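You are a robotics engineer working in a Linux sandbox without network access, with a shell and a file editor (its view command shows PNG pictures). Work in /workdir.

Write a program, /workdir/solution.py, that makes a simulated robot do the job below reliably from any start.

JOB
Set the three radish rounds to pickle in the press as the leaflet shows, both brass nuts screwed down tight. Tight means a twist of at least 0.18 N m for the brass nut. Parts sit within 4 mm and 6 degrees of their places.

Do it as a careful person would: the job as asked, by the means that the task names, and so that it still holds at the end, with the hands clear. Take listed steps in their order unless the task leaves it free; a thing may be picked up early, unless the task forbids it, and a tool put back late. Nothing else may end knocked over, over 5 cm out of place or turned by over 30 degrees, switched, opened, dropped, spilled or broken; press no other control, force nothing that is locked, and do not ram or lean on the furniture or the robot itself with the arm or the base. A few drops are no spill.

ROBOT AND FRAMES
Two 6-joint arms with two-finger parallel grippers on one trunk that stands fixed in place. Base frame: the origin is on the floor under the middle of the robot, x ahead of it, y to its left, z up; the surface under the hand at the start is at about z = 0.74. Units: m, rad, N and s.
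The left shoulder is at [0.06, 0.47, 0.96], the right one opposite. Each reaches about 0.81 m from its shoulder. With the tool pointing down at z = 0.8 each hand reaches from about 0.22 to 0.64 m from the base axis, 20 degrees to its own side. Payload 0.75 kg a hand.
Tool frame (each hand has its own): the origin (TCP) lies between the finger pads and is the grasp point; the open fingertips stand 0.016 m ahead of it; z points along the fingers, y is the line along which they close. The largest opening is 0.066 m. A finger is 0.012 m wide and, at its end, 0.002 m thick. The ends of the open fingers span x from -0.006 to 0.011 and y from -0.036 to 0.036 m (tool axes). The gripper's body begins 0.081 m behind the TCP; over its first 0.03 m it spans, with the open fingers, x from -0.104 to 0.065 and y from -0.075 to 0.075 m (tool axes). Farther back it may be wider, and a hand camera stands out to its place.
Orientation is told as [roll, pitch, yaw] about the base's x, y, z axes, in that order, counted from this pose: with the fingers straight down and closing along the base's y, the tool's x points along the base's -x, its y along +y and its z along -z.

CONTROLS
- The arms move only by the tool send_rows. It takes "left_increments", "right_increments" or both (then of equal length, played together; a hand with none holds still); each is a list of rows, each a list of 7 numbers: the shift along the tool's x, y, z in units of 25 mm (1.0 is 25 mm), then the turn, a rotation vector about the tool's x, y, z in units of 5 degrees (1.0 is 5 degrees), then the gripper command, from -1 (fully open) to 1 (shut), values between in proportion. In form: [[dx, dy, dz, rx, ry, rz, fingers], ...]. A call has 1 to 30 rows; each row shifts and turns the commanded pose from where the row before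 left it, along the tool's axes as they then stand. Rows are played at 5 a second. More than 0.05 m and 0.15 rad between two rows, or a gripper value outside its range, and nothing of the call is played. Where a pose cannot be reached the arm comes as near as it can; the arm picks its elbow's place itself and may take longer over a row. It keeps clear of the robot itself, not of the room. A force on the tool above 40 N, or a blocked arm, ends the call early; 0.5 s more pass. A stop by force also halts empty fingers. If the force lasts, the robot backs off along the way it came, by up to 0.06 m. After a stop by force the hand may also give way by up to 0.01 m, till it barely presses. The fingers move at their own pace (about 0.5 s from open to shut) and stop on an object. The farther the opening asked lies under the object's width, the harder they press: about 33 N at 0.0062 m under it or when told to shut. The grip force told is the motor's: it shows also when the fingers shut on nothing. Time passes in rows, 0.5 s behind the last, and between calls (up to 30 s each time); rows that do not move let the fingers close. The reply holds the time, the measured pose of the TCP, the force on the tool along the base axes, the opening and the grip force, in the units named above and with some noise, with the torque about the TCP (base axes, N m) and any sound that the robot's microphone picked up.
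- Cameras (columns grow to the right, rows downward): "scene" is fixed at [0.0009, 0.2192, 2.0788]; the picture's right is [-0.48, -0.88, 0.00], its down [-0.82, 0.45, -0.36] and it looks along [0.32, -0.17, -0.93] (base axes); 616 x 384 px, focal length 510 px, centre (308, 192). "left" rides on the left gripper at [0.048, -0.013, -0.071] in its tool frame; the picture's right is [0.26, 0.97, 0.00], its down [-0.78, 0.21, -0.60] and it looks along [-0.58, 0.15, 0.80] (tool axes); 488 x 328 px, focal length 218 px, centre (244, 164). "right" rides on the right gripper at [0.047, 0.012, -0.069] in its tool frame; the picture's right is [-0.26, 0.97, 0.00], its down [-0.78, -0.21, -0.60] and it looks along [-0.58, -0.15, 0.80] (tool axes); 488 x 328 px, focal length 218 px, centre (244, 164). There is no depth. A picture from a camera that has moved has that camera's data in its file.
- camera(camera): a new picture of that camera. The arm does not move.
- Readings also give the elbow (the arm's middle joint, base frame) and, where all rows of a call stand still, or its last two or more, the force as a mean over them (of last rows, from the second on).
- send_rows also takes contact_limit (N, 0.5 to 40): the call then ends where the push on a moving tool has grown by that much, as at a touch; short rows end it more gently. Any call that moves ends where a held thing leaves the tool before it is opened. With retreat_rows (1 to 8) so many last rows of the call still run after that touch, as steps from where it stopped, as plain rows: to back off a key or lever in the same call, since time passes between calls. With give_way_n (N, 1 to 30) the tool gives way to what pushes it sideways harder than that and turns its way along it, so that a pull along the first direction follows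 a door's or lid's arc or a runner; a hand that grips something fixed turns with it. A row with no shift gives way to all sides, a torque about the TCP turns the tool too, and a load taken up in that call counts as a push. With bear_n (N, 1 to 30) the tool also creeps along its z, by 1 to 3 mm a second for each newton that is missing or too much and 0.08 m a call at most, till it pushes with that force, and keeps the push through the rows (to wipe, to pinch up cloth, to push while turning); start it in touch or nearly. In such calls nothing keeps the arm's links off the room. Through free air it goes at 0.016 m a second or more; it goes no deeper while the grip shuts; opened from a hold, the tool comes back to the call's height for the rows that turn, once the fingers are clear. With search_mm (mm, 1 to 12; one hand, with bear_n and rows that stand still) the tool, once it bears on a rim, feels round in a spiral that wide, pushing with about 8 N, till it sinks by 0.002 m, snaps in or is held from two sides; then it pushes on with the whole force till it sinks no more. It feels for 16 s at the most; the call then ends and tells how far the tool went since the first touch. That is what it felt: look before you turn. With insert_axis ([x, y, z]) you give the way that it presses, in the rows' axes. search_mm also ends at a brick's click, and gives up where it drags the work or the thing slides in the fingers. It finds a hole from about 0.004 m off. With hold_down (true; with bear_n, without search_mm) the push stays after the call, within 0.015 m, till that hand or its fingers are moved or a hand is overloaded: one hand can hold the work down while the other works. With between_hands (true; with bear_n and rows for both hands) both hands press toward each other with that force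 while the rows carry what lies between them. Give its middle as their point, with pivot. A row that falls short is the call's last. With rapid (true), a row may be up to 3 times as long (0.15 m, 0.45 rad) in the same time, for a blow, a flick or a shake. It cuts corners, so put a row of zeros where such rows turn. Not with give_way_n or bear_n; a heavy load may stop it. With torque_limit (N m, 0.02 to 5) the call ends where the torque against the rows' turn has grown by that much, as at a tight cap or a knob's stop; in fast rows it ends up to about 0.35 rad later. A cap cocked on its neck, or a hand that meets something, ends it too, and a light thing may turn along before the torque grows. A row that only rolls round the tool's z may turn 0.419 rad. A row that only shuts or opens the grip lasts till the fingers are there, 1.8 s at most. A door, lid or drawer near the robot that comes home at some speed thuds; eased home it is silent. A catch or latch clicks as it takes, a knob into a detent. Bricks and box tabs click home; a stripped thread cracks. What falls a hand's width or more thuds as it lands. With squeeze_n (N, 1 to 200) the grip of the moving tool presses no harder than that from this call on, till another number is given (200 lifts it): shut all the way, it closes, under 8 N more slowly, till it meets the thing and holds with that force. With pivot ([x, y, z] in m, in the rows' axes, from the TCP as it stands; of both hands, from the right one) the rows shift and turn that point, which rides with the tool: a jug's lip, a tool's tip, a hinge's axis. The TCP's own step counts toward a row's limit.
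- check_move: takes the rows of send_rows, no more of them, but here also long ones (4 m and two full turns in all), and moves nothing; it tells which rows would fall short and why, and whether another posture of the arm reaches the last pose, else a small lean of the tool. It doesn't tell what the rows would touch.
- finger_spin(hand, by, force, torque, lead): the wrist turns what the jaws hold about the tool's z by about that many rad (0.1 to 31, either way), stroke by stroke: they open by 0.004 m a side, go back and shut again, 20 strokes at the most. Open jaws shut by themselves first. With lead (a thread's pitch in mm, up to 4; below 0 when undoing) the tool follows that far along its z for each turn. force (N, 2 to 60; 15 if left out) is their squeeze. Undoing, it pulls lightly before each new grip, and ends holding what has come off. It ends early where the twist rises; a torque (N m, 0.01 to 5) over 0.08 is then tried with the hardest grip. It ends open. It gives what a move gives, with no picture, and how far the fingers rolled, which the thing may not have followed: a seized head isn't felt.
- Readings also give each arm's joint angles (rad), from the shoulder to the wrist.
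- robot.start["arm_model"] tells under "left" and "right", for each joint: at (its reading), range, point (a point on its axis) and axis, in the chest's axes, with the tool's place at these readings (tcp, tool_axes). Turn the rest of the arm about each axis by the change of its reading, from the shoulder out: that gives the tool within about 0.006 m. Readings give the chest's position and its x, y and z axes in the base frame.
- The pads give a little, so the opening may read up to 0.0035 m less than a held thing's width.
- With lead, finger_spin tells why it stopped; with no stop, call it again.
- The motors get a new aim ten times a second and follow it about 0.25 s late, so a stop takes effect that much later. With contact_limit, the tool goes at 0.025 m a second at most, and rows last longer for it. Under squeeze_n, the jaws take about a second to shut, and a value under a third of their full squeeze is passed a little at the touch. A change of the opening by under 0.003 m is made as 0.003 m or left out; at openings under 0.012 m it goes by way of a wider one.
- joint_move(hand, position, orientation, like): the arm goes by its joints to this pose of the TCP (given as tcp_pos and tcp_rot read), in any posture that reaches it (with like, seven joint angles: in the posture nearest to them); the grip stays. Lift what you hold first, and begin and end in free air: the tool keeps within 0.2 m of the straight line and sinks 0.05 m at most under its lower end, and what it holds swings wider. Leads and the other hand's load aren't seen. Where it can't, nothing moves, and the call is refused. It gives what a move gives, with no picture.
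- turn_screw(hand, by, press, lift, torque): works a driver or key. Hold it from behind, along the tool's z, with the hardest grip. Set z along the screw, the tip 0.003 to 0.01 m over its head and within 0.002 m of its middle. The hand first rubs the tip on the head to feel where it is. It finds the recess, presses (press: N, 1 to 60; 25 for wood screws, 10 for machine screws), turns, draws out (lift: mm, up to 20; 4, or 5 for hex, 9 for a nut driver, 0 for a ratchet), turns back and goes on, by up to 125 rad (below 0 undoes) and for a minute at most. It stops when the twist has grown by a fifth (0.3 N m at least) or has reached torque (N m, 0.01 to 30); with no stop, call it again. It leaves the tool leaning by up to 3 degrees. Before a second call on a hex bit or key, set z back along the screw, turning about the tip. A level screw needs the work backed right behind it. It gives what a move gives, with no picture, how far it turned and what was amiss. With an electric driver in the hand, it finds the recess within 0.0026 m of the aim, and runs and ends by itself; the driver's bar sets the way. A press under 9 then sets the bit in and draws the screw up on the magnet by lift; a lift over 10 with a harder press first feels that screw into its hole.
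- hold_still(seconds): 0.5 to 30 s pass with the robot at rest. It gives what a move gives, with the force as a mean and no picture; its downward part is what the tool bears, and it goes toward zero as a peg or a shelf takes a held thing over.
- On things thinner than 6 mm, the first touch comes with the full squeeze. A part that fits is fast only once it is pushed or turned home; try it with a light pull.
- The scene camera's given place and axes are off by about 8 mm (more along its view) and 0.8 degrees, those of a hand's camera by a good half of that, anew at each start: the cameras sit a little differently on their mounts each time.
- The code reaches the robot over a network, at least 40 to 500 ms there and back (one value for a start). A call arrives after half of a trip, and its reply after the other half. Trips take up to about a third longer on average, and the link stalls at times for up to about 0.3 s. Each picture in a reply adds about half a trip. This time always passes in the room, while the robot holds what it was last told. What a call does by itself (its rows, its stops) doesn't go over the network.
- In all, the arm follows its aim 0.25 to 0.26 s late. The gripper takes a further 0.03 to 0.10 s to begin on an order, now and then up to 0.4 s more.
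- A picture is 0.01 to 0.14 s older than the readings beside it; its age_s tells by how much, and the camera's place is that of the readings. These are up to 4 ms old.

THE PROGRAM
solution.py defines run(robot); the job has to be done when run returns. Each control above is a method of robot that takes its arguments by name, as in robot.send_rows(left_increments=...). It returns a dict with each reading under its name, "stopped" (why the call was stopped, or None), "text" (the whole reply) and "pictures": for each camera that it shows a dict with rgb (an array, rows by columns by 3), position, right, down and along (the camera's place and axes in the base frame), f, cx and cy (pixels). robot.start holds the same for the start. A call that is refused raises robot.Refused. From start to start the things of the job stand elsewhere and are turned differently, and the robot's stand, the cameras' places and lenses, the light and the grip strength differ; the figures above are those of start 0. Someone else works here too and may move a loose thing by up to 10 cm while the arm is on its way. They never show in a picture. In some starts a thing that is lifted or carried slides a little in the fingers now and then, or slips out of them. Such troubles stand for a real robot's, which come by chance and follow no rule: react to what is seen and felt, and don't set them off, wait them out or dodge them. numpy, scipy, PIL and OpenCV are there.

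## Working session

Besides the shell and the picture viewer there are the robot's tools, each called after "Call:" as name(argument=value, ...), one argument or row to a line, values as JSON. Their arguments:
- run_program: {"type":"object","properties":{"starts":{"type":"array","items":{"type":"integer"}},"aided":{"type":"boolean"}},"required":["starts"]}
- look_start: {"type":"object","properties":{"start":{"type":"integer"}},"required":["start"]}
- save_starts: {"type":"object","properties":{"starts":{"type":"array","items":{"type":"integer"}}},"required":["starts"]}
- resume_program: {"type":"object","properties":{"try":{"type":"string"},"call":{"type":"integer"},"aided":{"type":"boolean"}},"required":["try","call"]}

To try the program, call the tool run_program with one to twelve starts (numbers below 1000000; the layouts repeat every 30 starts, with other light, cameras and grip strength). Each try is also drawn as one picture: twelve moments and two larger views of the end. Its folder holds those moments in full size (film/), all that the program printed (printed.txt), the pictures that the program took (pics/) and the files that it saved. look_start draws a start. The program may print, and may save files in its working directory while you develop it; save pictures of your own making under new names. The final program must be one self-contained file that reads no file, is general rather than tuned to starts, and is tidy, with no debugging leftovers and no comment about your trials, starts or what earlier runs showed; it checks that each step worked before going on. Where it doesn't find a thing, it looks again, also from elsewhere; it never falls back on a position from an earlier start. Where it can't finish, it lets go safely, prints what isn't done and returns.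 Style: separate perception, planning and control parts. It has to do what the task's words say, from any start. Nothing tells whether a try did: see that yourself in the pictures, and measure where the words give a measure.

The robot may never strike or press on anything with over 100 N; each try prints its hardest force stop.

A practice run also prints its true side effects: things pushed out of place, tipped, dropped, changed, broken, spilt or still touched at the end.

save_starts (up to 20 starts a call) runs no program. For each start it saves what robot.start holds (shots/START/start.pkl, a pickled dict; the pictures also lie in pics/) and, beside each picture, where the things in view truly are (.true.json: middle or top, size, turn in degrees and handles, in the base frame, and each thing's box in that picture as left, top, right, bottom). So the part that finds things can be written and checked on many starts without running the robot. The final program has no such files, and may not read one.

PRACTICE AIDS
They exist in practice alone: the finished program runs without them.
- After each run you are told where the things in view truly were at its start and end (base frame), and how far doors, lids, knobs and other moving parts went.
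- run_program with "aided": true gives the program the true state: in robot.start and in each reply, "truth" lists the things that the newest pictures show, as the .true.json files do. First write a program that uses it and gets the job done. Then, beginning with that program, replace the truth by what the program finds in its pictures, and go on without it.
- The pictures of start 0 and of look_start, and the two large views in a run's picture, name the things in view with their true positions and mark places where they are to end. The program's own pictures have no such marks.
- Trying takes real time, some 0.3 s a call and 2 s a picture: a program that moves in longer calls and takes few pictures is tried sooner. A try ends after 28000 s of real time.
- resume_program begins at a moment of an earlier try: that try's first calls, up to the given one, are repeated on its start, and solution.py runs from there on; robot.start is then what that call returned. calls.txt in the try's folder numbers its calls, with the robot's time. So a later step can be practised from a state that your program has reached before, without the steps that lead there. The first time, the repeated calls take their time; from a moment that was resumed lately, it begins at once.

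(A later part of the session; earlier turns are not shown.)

Call:
run_program(
  starts=[110,111,112,113,114,115,116,117,118,119],
)

```text
start 110: the program ran to its end; ended at 1020 s after 648 calls; force stops 0; side effects: none; picture: runs/060_start110/film.png
truly, at the start (base frame, m): radish round middle [0.31, 0.076, 0.751], turned -2.0 degrees; radish round middle [0.38, -0.069, 0.757], turned -95.0 degrees; radish round middle [0.3, -0.163, 0.751], turned -57.0 degrees; press tub middle [0.497, -0.03, 0.799], turned -90.0 degrees; drain grid middle [0.59, 0.23, 0.751], turned 143.0 degrees; pressing plate middle [0.637, -0.073, 0.76], turned 70.0 degrees; cross bar middle [0.438, -0.236, 0.748], turned -176.0 degrees; brass nut middle [0.531, -0.301, 0.749], turned -55.0 degrees; brass nut middle [0.635, -0.216, 0.749], turned -113.0 degrees; small cutting board middle [0.38, -0.069, 0.743], turned -95.0 degrees; noodle chute middle [0.497, 0.348, 0.764], turned 180.0 degrees; noodle chute middle [0.497, 0.418, 0.764], turned 180.0 degrees
truly, at the end (base frame, m): press tub middle [0.465, -0.008, 0.799], turned -92.0 degrees; drain grid middle [0.467, -0.008, 0.774], turned 88.0 degrees; pressing plate middle [0.464, -0.007, 0.809], turned 88.0 degrees; cross bar middle [0.465, -0.007, 0.838], turned -92.0 degrees; brass nut middle [0.46, -0.115, 0.855], turned -104.0 degrees; brass nut middle [0.469, 0.1, 0.855], turned -41.0 degrees; short post middle [0.367, 0.562, 0.771], turned -90.0 degrees; short post middle [0.412, 0.562, 0.771], turned -90.0 degrees; medium post middle [0.457, 0.562, 0.791], turned -90.0 degrees; thumb nut middle [0.437, -0.61, 0.75], turned -90.0 degrees; thumb nut middle [0.437, -0.53, 0.75], turned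 -90.0 degrees; medium post middle [0.502, 0.562, 0.791], turned -90.0 degrees; tall post middle [0.547, 0.562, 0.811], turned -90.0 degrees; post rack middle [0.502, 0.562, 0.751], turned -90.0 degrees; noodle chute middle [0.497, 0.488, 0.764], turned 180.0 degrees; tall post middle [0.592, 0.562, 0.811], turned -90.0 degrees
The press is loaded. The rounds lie within 1.1 mm of their places, and the nuts have held twists of 0.35 and 0.36 N m.

start 111: the program ran to its end; ended at 985 s after 572 calls; force stops 0; side effects: none; picture: runs/060_start111/film.png
truly, at the start (base frame, m): radish round middle [0.575, 0.103, 0.751], turned -47.0 degrees; radish round middle [0.304, -0.096, 0.751], turned -89.0 degrees; radish round middle [0.517, -0.291, 0.751], turned -85.0 degrees; press tub middle [0.497, -0.08, 0.799], turned -90.0 degrees; drain grid middle [0.396, 0.144, 0.751], turned 4.0 degrees; pressing plate middle [0.623, -0.094, 0.76], turned -93.0 degrees; cross bar middle [0.606, -0.324, 0.748], turned -81.0 degrees; brass nut middle [0.44, -0.313, 0.749], turned -169.0 degrees; brass nut middle [0.394, -0.258, 0.749], turned 1.0 degrees; small cutting board middle [0.372, -0.08, 0.743], turned -90.0 degrees; thumb nut middle [0.437, -0.58, 0.75], turned -90.0 degrees; noodle chute middle [0.497, 0.298, 0.764], turned 180.0 degrees; fan guard middle [0.607, -0.595, 0.774], turned -90.0 degrees; noodle chute middle [0.497, 0.368, 0.764], turned 180.0 degrees; thumb nut middle [0.437, -0.66, 0.75], turned -90.0 degrees
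truly, at the end (base frame, m): press tub middle [0.468, -0.015, 0.799], turned -90.0 degrees; pressing plate middle [0.468, -0.014, 0.809], turned -90.0 degrees; cross bar middle [0.469, -0.014, 0.838], turned -90.0 degrees; brass nut middle [0.468, -0.123, 0.855], turned -19.0 degrees; brass nut middle [0.469, 0.093, 0.855], turned -46.0 degrees; short post middle [0.367, 0.512, 0.771], turned -90.0 degrees; short post middle [0.412, 0.512, 0.771], turned -90.0 degrees; medium post middle [0.457, 0.512, 0.791], turned -90.0 degrees; thumb nut middle [0.437, -0.58, 0.75], turned -90.0 degrees; thumb nut middle [0.437, -0.66, 0.75], turned -90.0 degrees; medium post middle [0.502, 0.512, 0.791], turned -90.0 degrees; tall post middle [0.547, 0.512, 0.811], turned -90.0 degrees; post rack middle [0.502, 0.512, 0.751], turned -90.0 degrees; noodle chute middle [0.497, 0.438, 0.764], turned 180.0 degrees; tall post middle [0.592, 0.512, 0.811], turned -90.0 degrees; riser pipe middle [0.637, 0.512, 0.833], turned -90.0 degrees
Starting the step afresh: the grid is not where it was.
The press is loaded. The rounds lie within 1.4 mm of their places, and the nuts have held twists of 0.35 and 0.35 N m.

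start 112: the program ran to its end; ended at 1008 s after 610 calls; force stops 0; side effects: none; picture: runs/060_start112/film.png
truly, at the start (base frame, m): radish round middle [0.338, 0.057, 0.757], turned -159.0 degrees; radish round middle [0.311, -0.044, 0.755], turned 93.0 degrees; radish round middle [0.32, -0.238, 0.751], turned 122.0 degrees; press tub middle [0.497, -0.03, 0.799], turned -90.0 degrees; drain grid middle [0.597, 0.205, 0.751], turned -63.0 degrees; pressing plate middle [0.624, -0.003, 0.76], turned -95.0 degrees; cross bar middle [0.497, -0.257, 0.748], turned -12.0 degrees; brass nut middle [0.478, -0.346, 0.749], turned 23.0 degrees; brass nut middle [0.659, -0.211, 0.749], turned 134.0 degrees; small cutting board middle [0.338, 0.018, 0.743], turned -73.0 degrees; noodle chute middle [0.497, 0.348, 0.764], turned 180.0 degrees; noodle chute middle [0.497, 0.418, 0.764], turned 180.0 degrees; thumb nut middle [0.437, -0.53, 0.75], turned -90.0 degrees
truly, at the end (base frame, m): press tub middle [0.47, -0.02, 0.799], turned -88.0 degrees; drain grid middle [0.47, -0.021, 0.774], turned -88.0 degrees; pressing plate middle [0.47, -0.02, 0.809], turned -88.0 degrees; cross bar middle [0.47, -0.019, 0.838], turned 92.0 degrees; brass nut middle [0.474, -0.128, 0.855], turned -111.0 degrees; brass nut middle [0.465, 0.088, 0.855], turned -62.0 degrees; thumb nut middle [0.437, -0.61, 0.75], turned -90.0 degrees; thumb nut middle [0.437, -0.53, 0.75], turned -90.0 degrees; post rack middle [0.502, 0.562, 0.751], turned -90.0 degrees; noodle chute middle [0.497, 0.488, 0.764], turned 180.0 degrees; noodle chute middle [0.497, 0.418, 0.764], turned 180.0 degrees; noodle chute middle [0.497, 0.348, 0.764], turned 180.0 degrees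; fan guard middle [0.607, -0.545, 0.774], turned -90.0 degrees
The press is loaded. The rounds lie within 1.9 mm of their places, and the nuts have held twists of 0.36 and 0.38 N m.

start 113: the program ran to its end; ended at 958 s after 570 calls; force stops 0; side effects: none; picture: runs/060_start113/film.png
truly, at the start (base frame, m): radish round middle [0.334, 0.198, 0.751], turned 147.0 degrees; radish round middle [0.313, -0.04, 0.757], turned 166.0 degrees; radish round middle [0.306, 0.042, 0.757], turned 98.0 degrees; press tub middle [0.451, 0.005, 0.799], turned -91.0 degrees; drain grid middle [0.473, 0.216, 0.751], turned 3.0 degrees; pressing plate middle [0.573, 0.028, 0.76], turned -89.0 degrees; cross bar middle [0.452, -0.177, 0.748], turned -1.0 degrees; brass nut middle [0.329, -0.248, 0.749], turned -33.0 degrees; brass nut middle [0.269, -0.196, 0.749], turned 123.0 degrees; small cutting board middle [0.297, -0.038, 0.743], turned -89.0 degrees; noodle chute middle [0.447, 0.398, 0.764], turned 180.0 degrees; thumb nut middle [0.387, -0.48, 0.75], turned -90.0 degrees
truly, at the end (base frame, m): press tub middle [0.45, 0.006, 0.799], turned -91.0 degrees; drain grid middle [0.451, 0.006, 0.774], turned 89.0 degrees; pressing plate middle [0.45, 0.005, 0.809], turned 88.0 degrees; cross bar middle [0.451, 0.007, 0.838], turned 89.0 degrees; brass nut middle [0.448, -0.102, 0.855], turned 160.0 degrees; brass nut middle [0.453, 0.114, 0.855], turned -44.0 degrees; short post middle [0.317, 0.612, 0.771], turned -90.0 degrees; medium post middle [0.407, 0.612, 0.791], turned -90.0 degrees; short post middle [0.362, 0.612, 0.771], turned -90.0 degrees; medium post middle [0.452, 0.612, 0.791], turned -90.0 degrees; thumb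 nut middle [0.387, -0.56, 0.75], turned -90.0 degrees; tall post middle [0.497, 0.612, 0.811], turned -90.0 degrees; noodle chute middle [0.447, 0.538, 0.764], turned 180.0 degrees; thumb nut middle [0.387, -0.48, 0.75], turned -90.0 degrees; post rack middle [0.452, 0.612, 0.751], turned -90.0 degrees; tall post middle [0.542, 0.612, 0.811], turned -90.0 degrees
The press is loaded. The rounds lie within 1.7 mm of their places, and the nuts have held twists of 0.34 and 0.33 N m.

start 114: the program ran to its end; ended at 1186 s after 659 calls; force stops 0; side effects: none; picture: runs/060_start114/film.png
truly, at the start (base frame, m): radish round middle [0.32, 0.074, 0.757], turned 150.0 degrees; radish round middle [0.382, -0.18, 0.751], turned 3.0 degrees; radish round middle [0.31, -0.112, 0.757], turned -35.0 degrees; press tub middle [0.496, -0.059, 0.799], turned -98.0 degrees; drain grid middle [0.489, 0.183, 0.751], turned -8.0 degrees; pressing plate middle [0.645, -0.095, 0.76], turned -100.0 degrees; cross bar middle [0.468, -0.284, 0.748], turned 1.0 degrees; brass nut middle [0.55, -0.346, 0.749], turned -101.0 degrees; brass nut middle [0.378, -0.344, 0.749], turned -59.0 degrees; small cutting board middle [0.331, -0.017, 0.743], turned -103.0 degrees; noodle chute middle [0.497, 0.348, 0.764], turned -180.0 degrees; noodle chute middle [0.497, 0.418, 0.764], turned -180.0 degrees; thumb nut middle [0.437, -0.53, 0.75], turned -90.0 degrees
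truly, at the end (base frame, m): press tub middle [0.467, -0.023, 0.799], turned -91.0 degrees; drain grid middle [0.469, -0.025, 0.774], turned 89.0 degrees; pressing plate middle [0.468, -0.025, 0.809], turned -91.0 degrees; cross bar middle [0.468, -0.023, 0.838], turned 89.0 degrees; brass nut middle [0.469, 0.085, 0.855], turned 134.0 degrees; brass nut middle [0.466, -0.131, 0.855], turned 88.0 degrees; short post middle [0.367, 0.562, 0.771], turned -90.0 degrees; short post middle [0.412, 0.562, 0.771], turned -90.0 degrees; medium post middle [0.457, 0.562, 0.791], turned -90.0 degrees; thumb nut middle [0.437, -0.61, 0.75], turned -90.0 degrees; medium post middle [0.502, 0.562, 0.791], turned -90.0 degrees; thumb nut middle [0.437, -0.53, 0.75], turned -90.0 degrees; tall post middle [0.547, 0.562, 0.811], turned -90.0 degrees; post rack middle [0.502, 0.562, 0.751], turned -90.0 degrees; noodle chute middle [0.497, 0.488, 0.764], turned -180.0 degrees; tall post middle [0.592, 0.562, 0.811], turned -90.0 degrees
Starting the step afresh: the nut is not between the fingers.
The press is loaded. The rounds lie within 2.0 mm of their places, and the nuts have held twists of 0.36 and 0.34 N m.

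start 115: the program ran to its end; ended at 1460 s after 710 calls; force stops 0; side effects: none; picture: runs/060_start115/film.png
truly, at the start (base frame, m): radish round middle [0.388, 0.174, 0.751], turned 176.0 degrees; radish round middle [0.381, 0.295, 0.751], turned -2.0 degrees; radish round middle [0.374, -0.043, 0.755], turned -13.0 degrees; press tub middle [0.514, 0.07, 0.799], turned -86.0 degrees; drain grid middle [0.544, 0.323, 0.751], turned -88.0 degrees; pressing plate middle [0.647, 0.186, 0.76], turned -86.0 degrees; cross bar middle [0.615, -0.123, 0.748], turned 7.0 degrees; brass nut middle [0.402, -0.142, 0.749], turned 78.0 degrees; brass nut middle [0.456, -0.167, 0.749], turned -102.0 degrees; small cutting board middle [0.324, 0.059, 0.743], turned -76.0 degrees; noodle chute middle [0.497, 0.448, 0.764], turned 180.0 degrees; noodle chute middle [0.497, 0.518, 0.764], turned 180.0 degrees; thumb nut middle [0.437, -0.43, 0.75], turned -90.0 degrees; noodle chute middle [0.497, 0.588, 0.764], turned 180.0 degrees; leaflet middle [0.814, 0.199, 0.873], turned -87.0 degrees
truly, at the end (base frame, m): press tub middle [0.473, 0.008, 0.799], turned -94.0 degrees; drain grid middle [0.475, 0.007, 0.774], turned 86.0 degrees; pressing plate middle [0.475, 0.007, 0.809], turned -94.0 degrees; cross bar middle [0.474, 0.009, 0.838], turned 86.0 degrees; brass nut middle [0.481, 0.116, 0.855], turned -18.0 degrees; brass nut middle [0.466, -0.1, 0.855], turned 177.0 degrees; thumb nut middle [0.437, -0.51, 0.75], turned -90.0 degrees; noodle chute middle [0.497, 0.588, 0.764], turned 180.0 degrees; noodle chute middle [0.497, 0.518, 0.764], turned 180.0 degrees; post rack middle [0.502, 0.662, 0.751], turned -90.0 degrees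; thumb nut middle [0.437, -0.43, 0.75], turned -90.0 degrees; noodle chute middle [0.497, 0.448, 0.764], turned 180.0 degrees; tall post middle [0.592, 0.662, 0.811], turned -90.0 degrees; riser pipe middle [0.637, 0.662, 0.833], turned -90.0 degrees
Starting the step afresh: the grid is not where it was.
The press is loaded. The rounds lie within 1.9 mm of their places, and the nuts have held twists of 0.29 and 0.33 N m.

start 116: the program ran to its end; ended at 1256 s after 674 calls; force stops 0; side effects: none; picture: runs/060_start116/film.png
truly, at the start (base frame, m): radish round middle [0.633, 0.177, 0.751], turned -108.0 degrees; radish round middle [0.333, -0.122, 0.757], turned -58.0 degrees; radish round middle [0.514, -0.307, 0.751], turned -56.0 degrees; press tub middle [0.496, -0.039, 0.799], turned -87.0 degrees; drain grid middle [0.458, 0.214, 0.751], turned -137.0 degrees; pressing plate middle [0.615, -0.049, 0.76], turned -91.0 degrees; cross bar middle [0.481, -0.21, 0.748], turned 3.0 degrees; brass nut middle [0.406, -0.322, 0.749], turned 170.0 degrees; brass nut middle [0.42, -0.268, 0.749], turned -74.0 degrees; small cutting board middle [0.348, -0.044, 0.743], turned -81.0 degrees; thumb nut middle [0.437, -0.53, 0.75], turned -90.0 degrees
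truly, at the end (base frame, m): press tub middle [0.471, -0.02, 0.799], turned -90.0 degrees; drain grid middle [0.472, -0.02, 0.774], turned -90.0 degrees; pressing plate middle [0.473, -0.022, 0.809], turned -89.0 degrees; cross bar middle [0.471, -0.02, 0.838], turned 91.0 degrees; brass nut middle [0.471, -0.128, 0.855], turned -33.0 degrees; brass nut middle [0.47, 0.088, 0.855], turned -120.0 degrees; short post middle [0.367, 0.562, 0.771], turned -90.0 degrees; short post middle [0.412, 0.562, 0.771], turned -90.0 degrees; medium post middle [0.457, 0.562, 0.791], turned -90.0 degrees; thumb nut middle [0.437, -0.61, 0.75], turned -90.0 degrees; medium post middle [0.502, 0.562, 0.791], turned -90.0 degrees; thumb nut middle [0.437, -0.53, 0.75], turned -90.0 degrees; tall post middle [0.547, 0.562, 0.811], turned -90.0 degrees; post rack middle [0.502, 0.562, 0.751], turned -90.0 degrees; noodle chute middle [0.497, 0.488, 0.764], turned 180.0 degrees; noodle chute middle [0.497, 0.418, 0.764], turned 180.0 degrees
The press is loaded. The rounds lie within 1.2 mm of their places, and the nuts have held twists of 0.35 and 0.34 N m.

start 117: the program ran to its end; ended at 1333 s after 698 calls; force stops 0; side effects: none; picture: runs/060_start117/film.png
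truly, at the start (base frame, m): radish round middle [0.395, -0.056, 0.751], turned 13.0 degrees; radish round middle [0.304, 0.156, 0.751], turned 168.0 degrees; radish round middle [0.365, -0.147, 0.751], turned 138.0 degrees; press tub middle [0.514, 0.088, 0.799], turned -92.0 degrees; drain grid middle [0.633, 0.334, 0.751], turned -1.0 degrees; pressing plate middle [0.644, 0.102, 0.76], turned 100.0 degrees; cross bar middle [0.553, -0.14, 0.748], turned 8.0 degrees; brass nut middle [0.6, -0.225, 0.749], turned -163.0 degrees; brass nut middle [0.442, -0.219, 0.749], turned 2.0 degrees; small cutting board middle [0.372, 0.07, 0.743], turned -90.0 degrees; thumb nut middle [0.437, -0.43, 0.75], turned -90.0 degrees
truly, at the end (base frame, m): press tub middle [0.468, 0.008, 0.799], turned -94.0 degrees; drain grid middle [0.468, 0.006, 0.774], turned -93.0 degrees; pressing plate middle [0.469, 0.009, 0.809], turned 86.0 degrees; cross bar middle [0.469, 0.009, 0.838], turned 86.0 degrees; brass nut middle [0.461, -0.1, 0.855], turned -131.0 degrees; brass nut middle [0.475, 0.116, 0.855], turned -44.0 degrees; thumb nut middle [0.437, -0.51, 0.75], turned -90.0 degrees; noodle chute middle [0.497, 0.588, 0.764], turned -180.0 degrees; noodle chute middle [0.497, 0.518, 0.764], turned -180.0 degrees; thumb nut middle [0.437, -0.43, 0.75], turned -90.0 degrees; noodle chute middle [0.497, 0.448, 0.764], turned -180.0 degrees
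The press is loaded. The rounds lie within 0.8 mm of their places, and the nuts have held twists of 0.33 and 0.33 N m.

start 118: the program ran to its end; ended at 1274 s after 699 calls; force stops 0; side effects: none; picture: runs/060_start118/film.png
truly, at the start (base frame, m): radish round middle [0.382, -0.151, 0.751], turned -98.0 degrees; radish round middle [0.491, -0.15, 0.751], turned 164.0 degrees; radish round middle [0.373, 0.153, 0.751], turned -87.0 degrees; press tub middle [0.534, 0.019, 0.799], turned -89.0 degrees; drain grid middle [0.506, 0.266, 0.751], turned 6.0 degrees; pressing plate middle [0.684, 0.139, 0.76], turned 111.0 degrees; cross bar middle [0.512, -0.3, 0.748], turned -3.0 degrees; brass nut middle [0.62, -0.228, 0.749], turned -30.0 degrees; brass nut middle [0.604, -0.146, 0.749], turned -4.0 degrees; small cutting board middle [0.422, 0.02, 0.743], turned -90.0 degrees
truly, at the end (base frame, m): press tub middle [0.492, 0.005, 0.799], turned -91.0 degrees; drain grid middle [0.494, 0.004, 0.774], turned -91.0 degrees; pressing plate middle [0.493, 0.005, 0.809], turned 89.0 degrees; cross bar middle [0.493, 0.004, 0.838], turned 89.0 degrees; brass nut middle [0.49, -0.103, 0.855], turned -34.0 degrees; brass nut middle [0.495, 0.113, 0.855], turned 11.0 degrees; short post middle [0.417, 0.612, 0.771], turned -90.0 degrees; short post middle [0.462, 0.612, 0.771], turned -90.0 degrees; medium post middle [0.507, 0.612, 0.791], turned -90.0 degrees; thumb nut middle [0.487, -0.56, 0.75], turned -90.0 degrees; medium post middle [0.552, 0.612, 0.791], turned -90.0 degrees; thumb nut middle [0.487, -0.48, 0.75], turned -90.0 degrees; tall post middle [0.597, 0.612, 0.811], turned -90.0 degrees; noodle chute middle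 [0.547, 0.538, 0.764], turned 180.0 degrees; post rack middle [0.552, 0.612, 0.751], turned -90.0 degrees; noodle chute middle [0.547, 0.468, 0.764], turned 180.0 degrees
Starting the step afresh: the left arm stopped short (stopped in row 4 (left hand): the held thing left the tool; the commanded pose is now the measured one).
Starting the step afresh: the bar is not where it was.
Starting the step afresh: the right arm stopped short (stopped in row 7 (right hand): the held thing left the tool; the commanded pose is now the measured one).
The press is loaded. The rounds lie within 1.2 mm of their places, and the nuts have held twists of 0.36 and 0.33 N m.

start 119: the program ran to its end; ended at 1163 s after 726 calls; force stops 0; side effects: none; picture: runs/060_start119/film.png
truly, at the start (base frame, m): radish round middle [0.328, 0.064, 0.755], turned 49.0 degrees; radish round middle [0.367, -0.306, 0.751], turned 39.0 degrees; radish round middle [0.314, -0.023, 0.755], turned 60.0 degrees; press tub middle [0.49, -0.02, 0.799], turned -90.0 degrees; drain grid middle [0.434, 0.224, 0.751], turned -136.0 degrees; pressing plate middle [0.634, 0.002, 0.76], turned -104.0 degrees; cross bar middle [0.559, -0.211, 0.748], turned -5.0 degrees; brass nut middle [0.534, -0.321, 0.749], turned 13.0 degrees; brass nut middle [0.645, -0.311, 0.749], turned -161.0 degrees; thumb nut middle [0.437, -0.61, 0.75], turned -90.0 degrees; small cutting board middle [0.365, -0.041, 0.743], turned -82.0 degrees; thumb nut middle [0.437, -0.53, 0.75], turned -90.0 degrees; noodle chute middle [0.497, 0.348, 0.764], turned 180.0 degrees; fan guard middle [0.607, -0.545, 0.774], turned -90.0 degrees; noodle chute middle [0.497, 0.418, 0.764], turned 180.0 degrees
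truly, at the end (base frame, m): press tub middle [0.475, -0.015, 0.799], turned -90.0 degrees; drain grid middle [0.476, -0.015, 0.774], turned -90.0 degrees; pressing plate middle [0.475, -0.014, 0.809], turned -90.0 degrees; cross bar middle [0.475, -0.014, 0.838], turned 90.0 degrees; brass nut middle [0.474, -0.123, 0.855], turned 13.0 degrees; brass nut middle [0.475, 0.093, 0.855], turned -82.0 degrees; short post middle [0.367, 0.562, 0.771], turned -90.0 degrees; short post middle [0.412, 0.562, 0.771], turned -90.0 degrees; medium post middle [0.457, 0.562, 0.791], turned -90.0 degrees; thumb nut middle [0.437, -0.61, 0.75], turned -90.0 degrees; thumb nut middle [0.437, -0.53, 0.75], turned -90.0 degrees; medium post middle [0.502, 0.562, 0.791], turned -90.0 degrees; tall post middle [0.547, 0.562, 0.811], turned -90.0 degrees; post rack middle [0.502, 0.562, 0.751], turned -90.0 degrees; noodle chute middle [0.497, 0.488, 0.764], turned 180.0 degrees; tall post middle [0.592, 0.562, 0.811], turned -90.0 degrees
Starting the step afresh: the plate is not where it was.
Starting the step afresh: the right arm stopped short (stopped in row 7 (right hand): the held thing left the tool; the commanded pose is now the measured one).
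The press is loaded. The rounds lie within 1.7 mm of their places, and the nuts have held twists of 0.35 and 0.34 N m.
```

```bash
cd /workdir && cmp solution.py tmp/final_060.py && echo same && python3 -m py_compile solution.py && echo compiles && grep -nE "open\(|truth|pickle|imwrite|\.save\(|np\.load" solution.py | head; ls runs | grep ^060; for s in 111 114 115 118 119; do echo "== $s"; cat runs/060_start$s/printed.txt | head -40; done
```

```text
same
compiles
1:"""Assemble the pickle press: grid, three radish rounds, plate, cross bar and two nuts.
060_start110
060_start111
060_start112
060_start113
060_start114
060_start115
060_start116
060_start117
060_start118
060_start119
== 111
Starting the step afresh: the grid is not where it was.
The press is loaded. The rounds lie within 1.4 mm of their places, and the nuts have held twists of 0.35 and 0.35 N m.
== 114
Starting the step afresh: the nut is not between the fingers.
The press is loaded. The rounds lie within 2.0 mm of their places, and the nuts have held twists of 0.36 and 0.34 N m.
== 115
Starting the step afresh: the grid is not where it was.
The press is loaded. The rounds lie within 1.9 mm of their places, and the nuts have held twists of 0.29 and 0.33 N m.
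== 118
Starting the step afresh: the left arm stopped short (stopped in row 4 (left hand): the held thing left the tool; the commanded pose is now the measured one).
Starting the step afresh: the bar is not where it was.
Starting the step afresh: the right arm stopped short (stopped in row 7 (right hand): the held thing left the tool; the commanded pose is now the measured one).
The press is loaded. The rounds lie within 1.2 mm of their places, and the nuts have held twists of 0.36 and 0.33 N m.
== 119
Starting the step afresh: the plate is not where it was.
Starting the step afresh: the right arm stopped short (stopped in row 7 (right hand): the held thing left the tool; the commanded pose is now the measured one).
The press is loaded. The rounds lie within 1.7 mm of their places, and the nuts have held twists of 0.35 and 0.34 N m.
```

View /workdir/runs/060_start118/film.png

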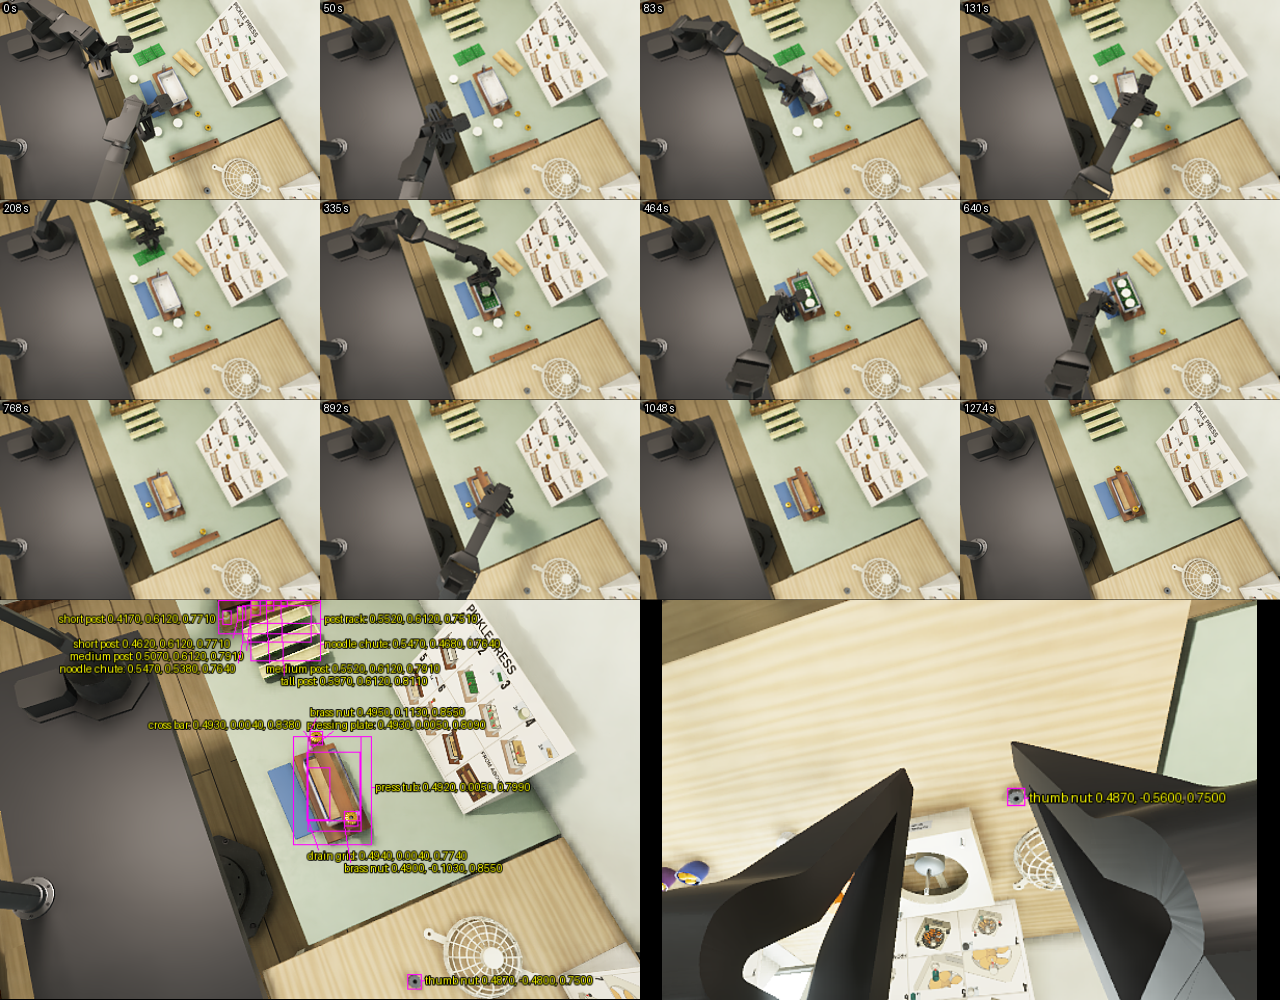

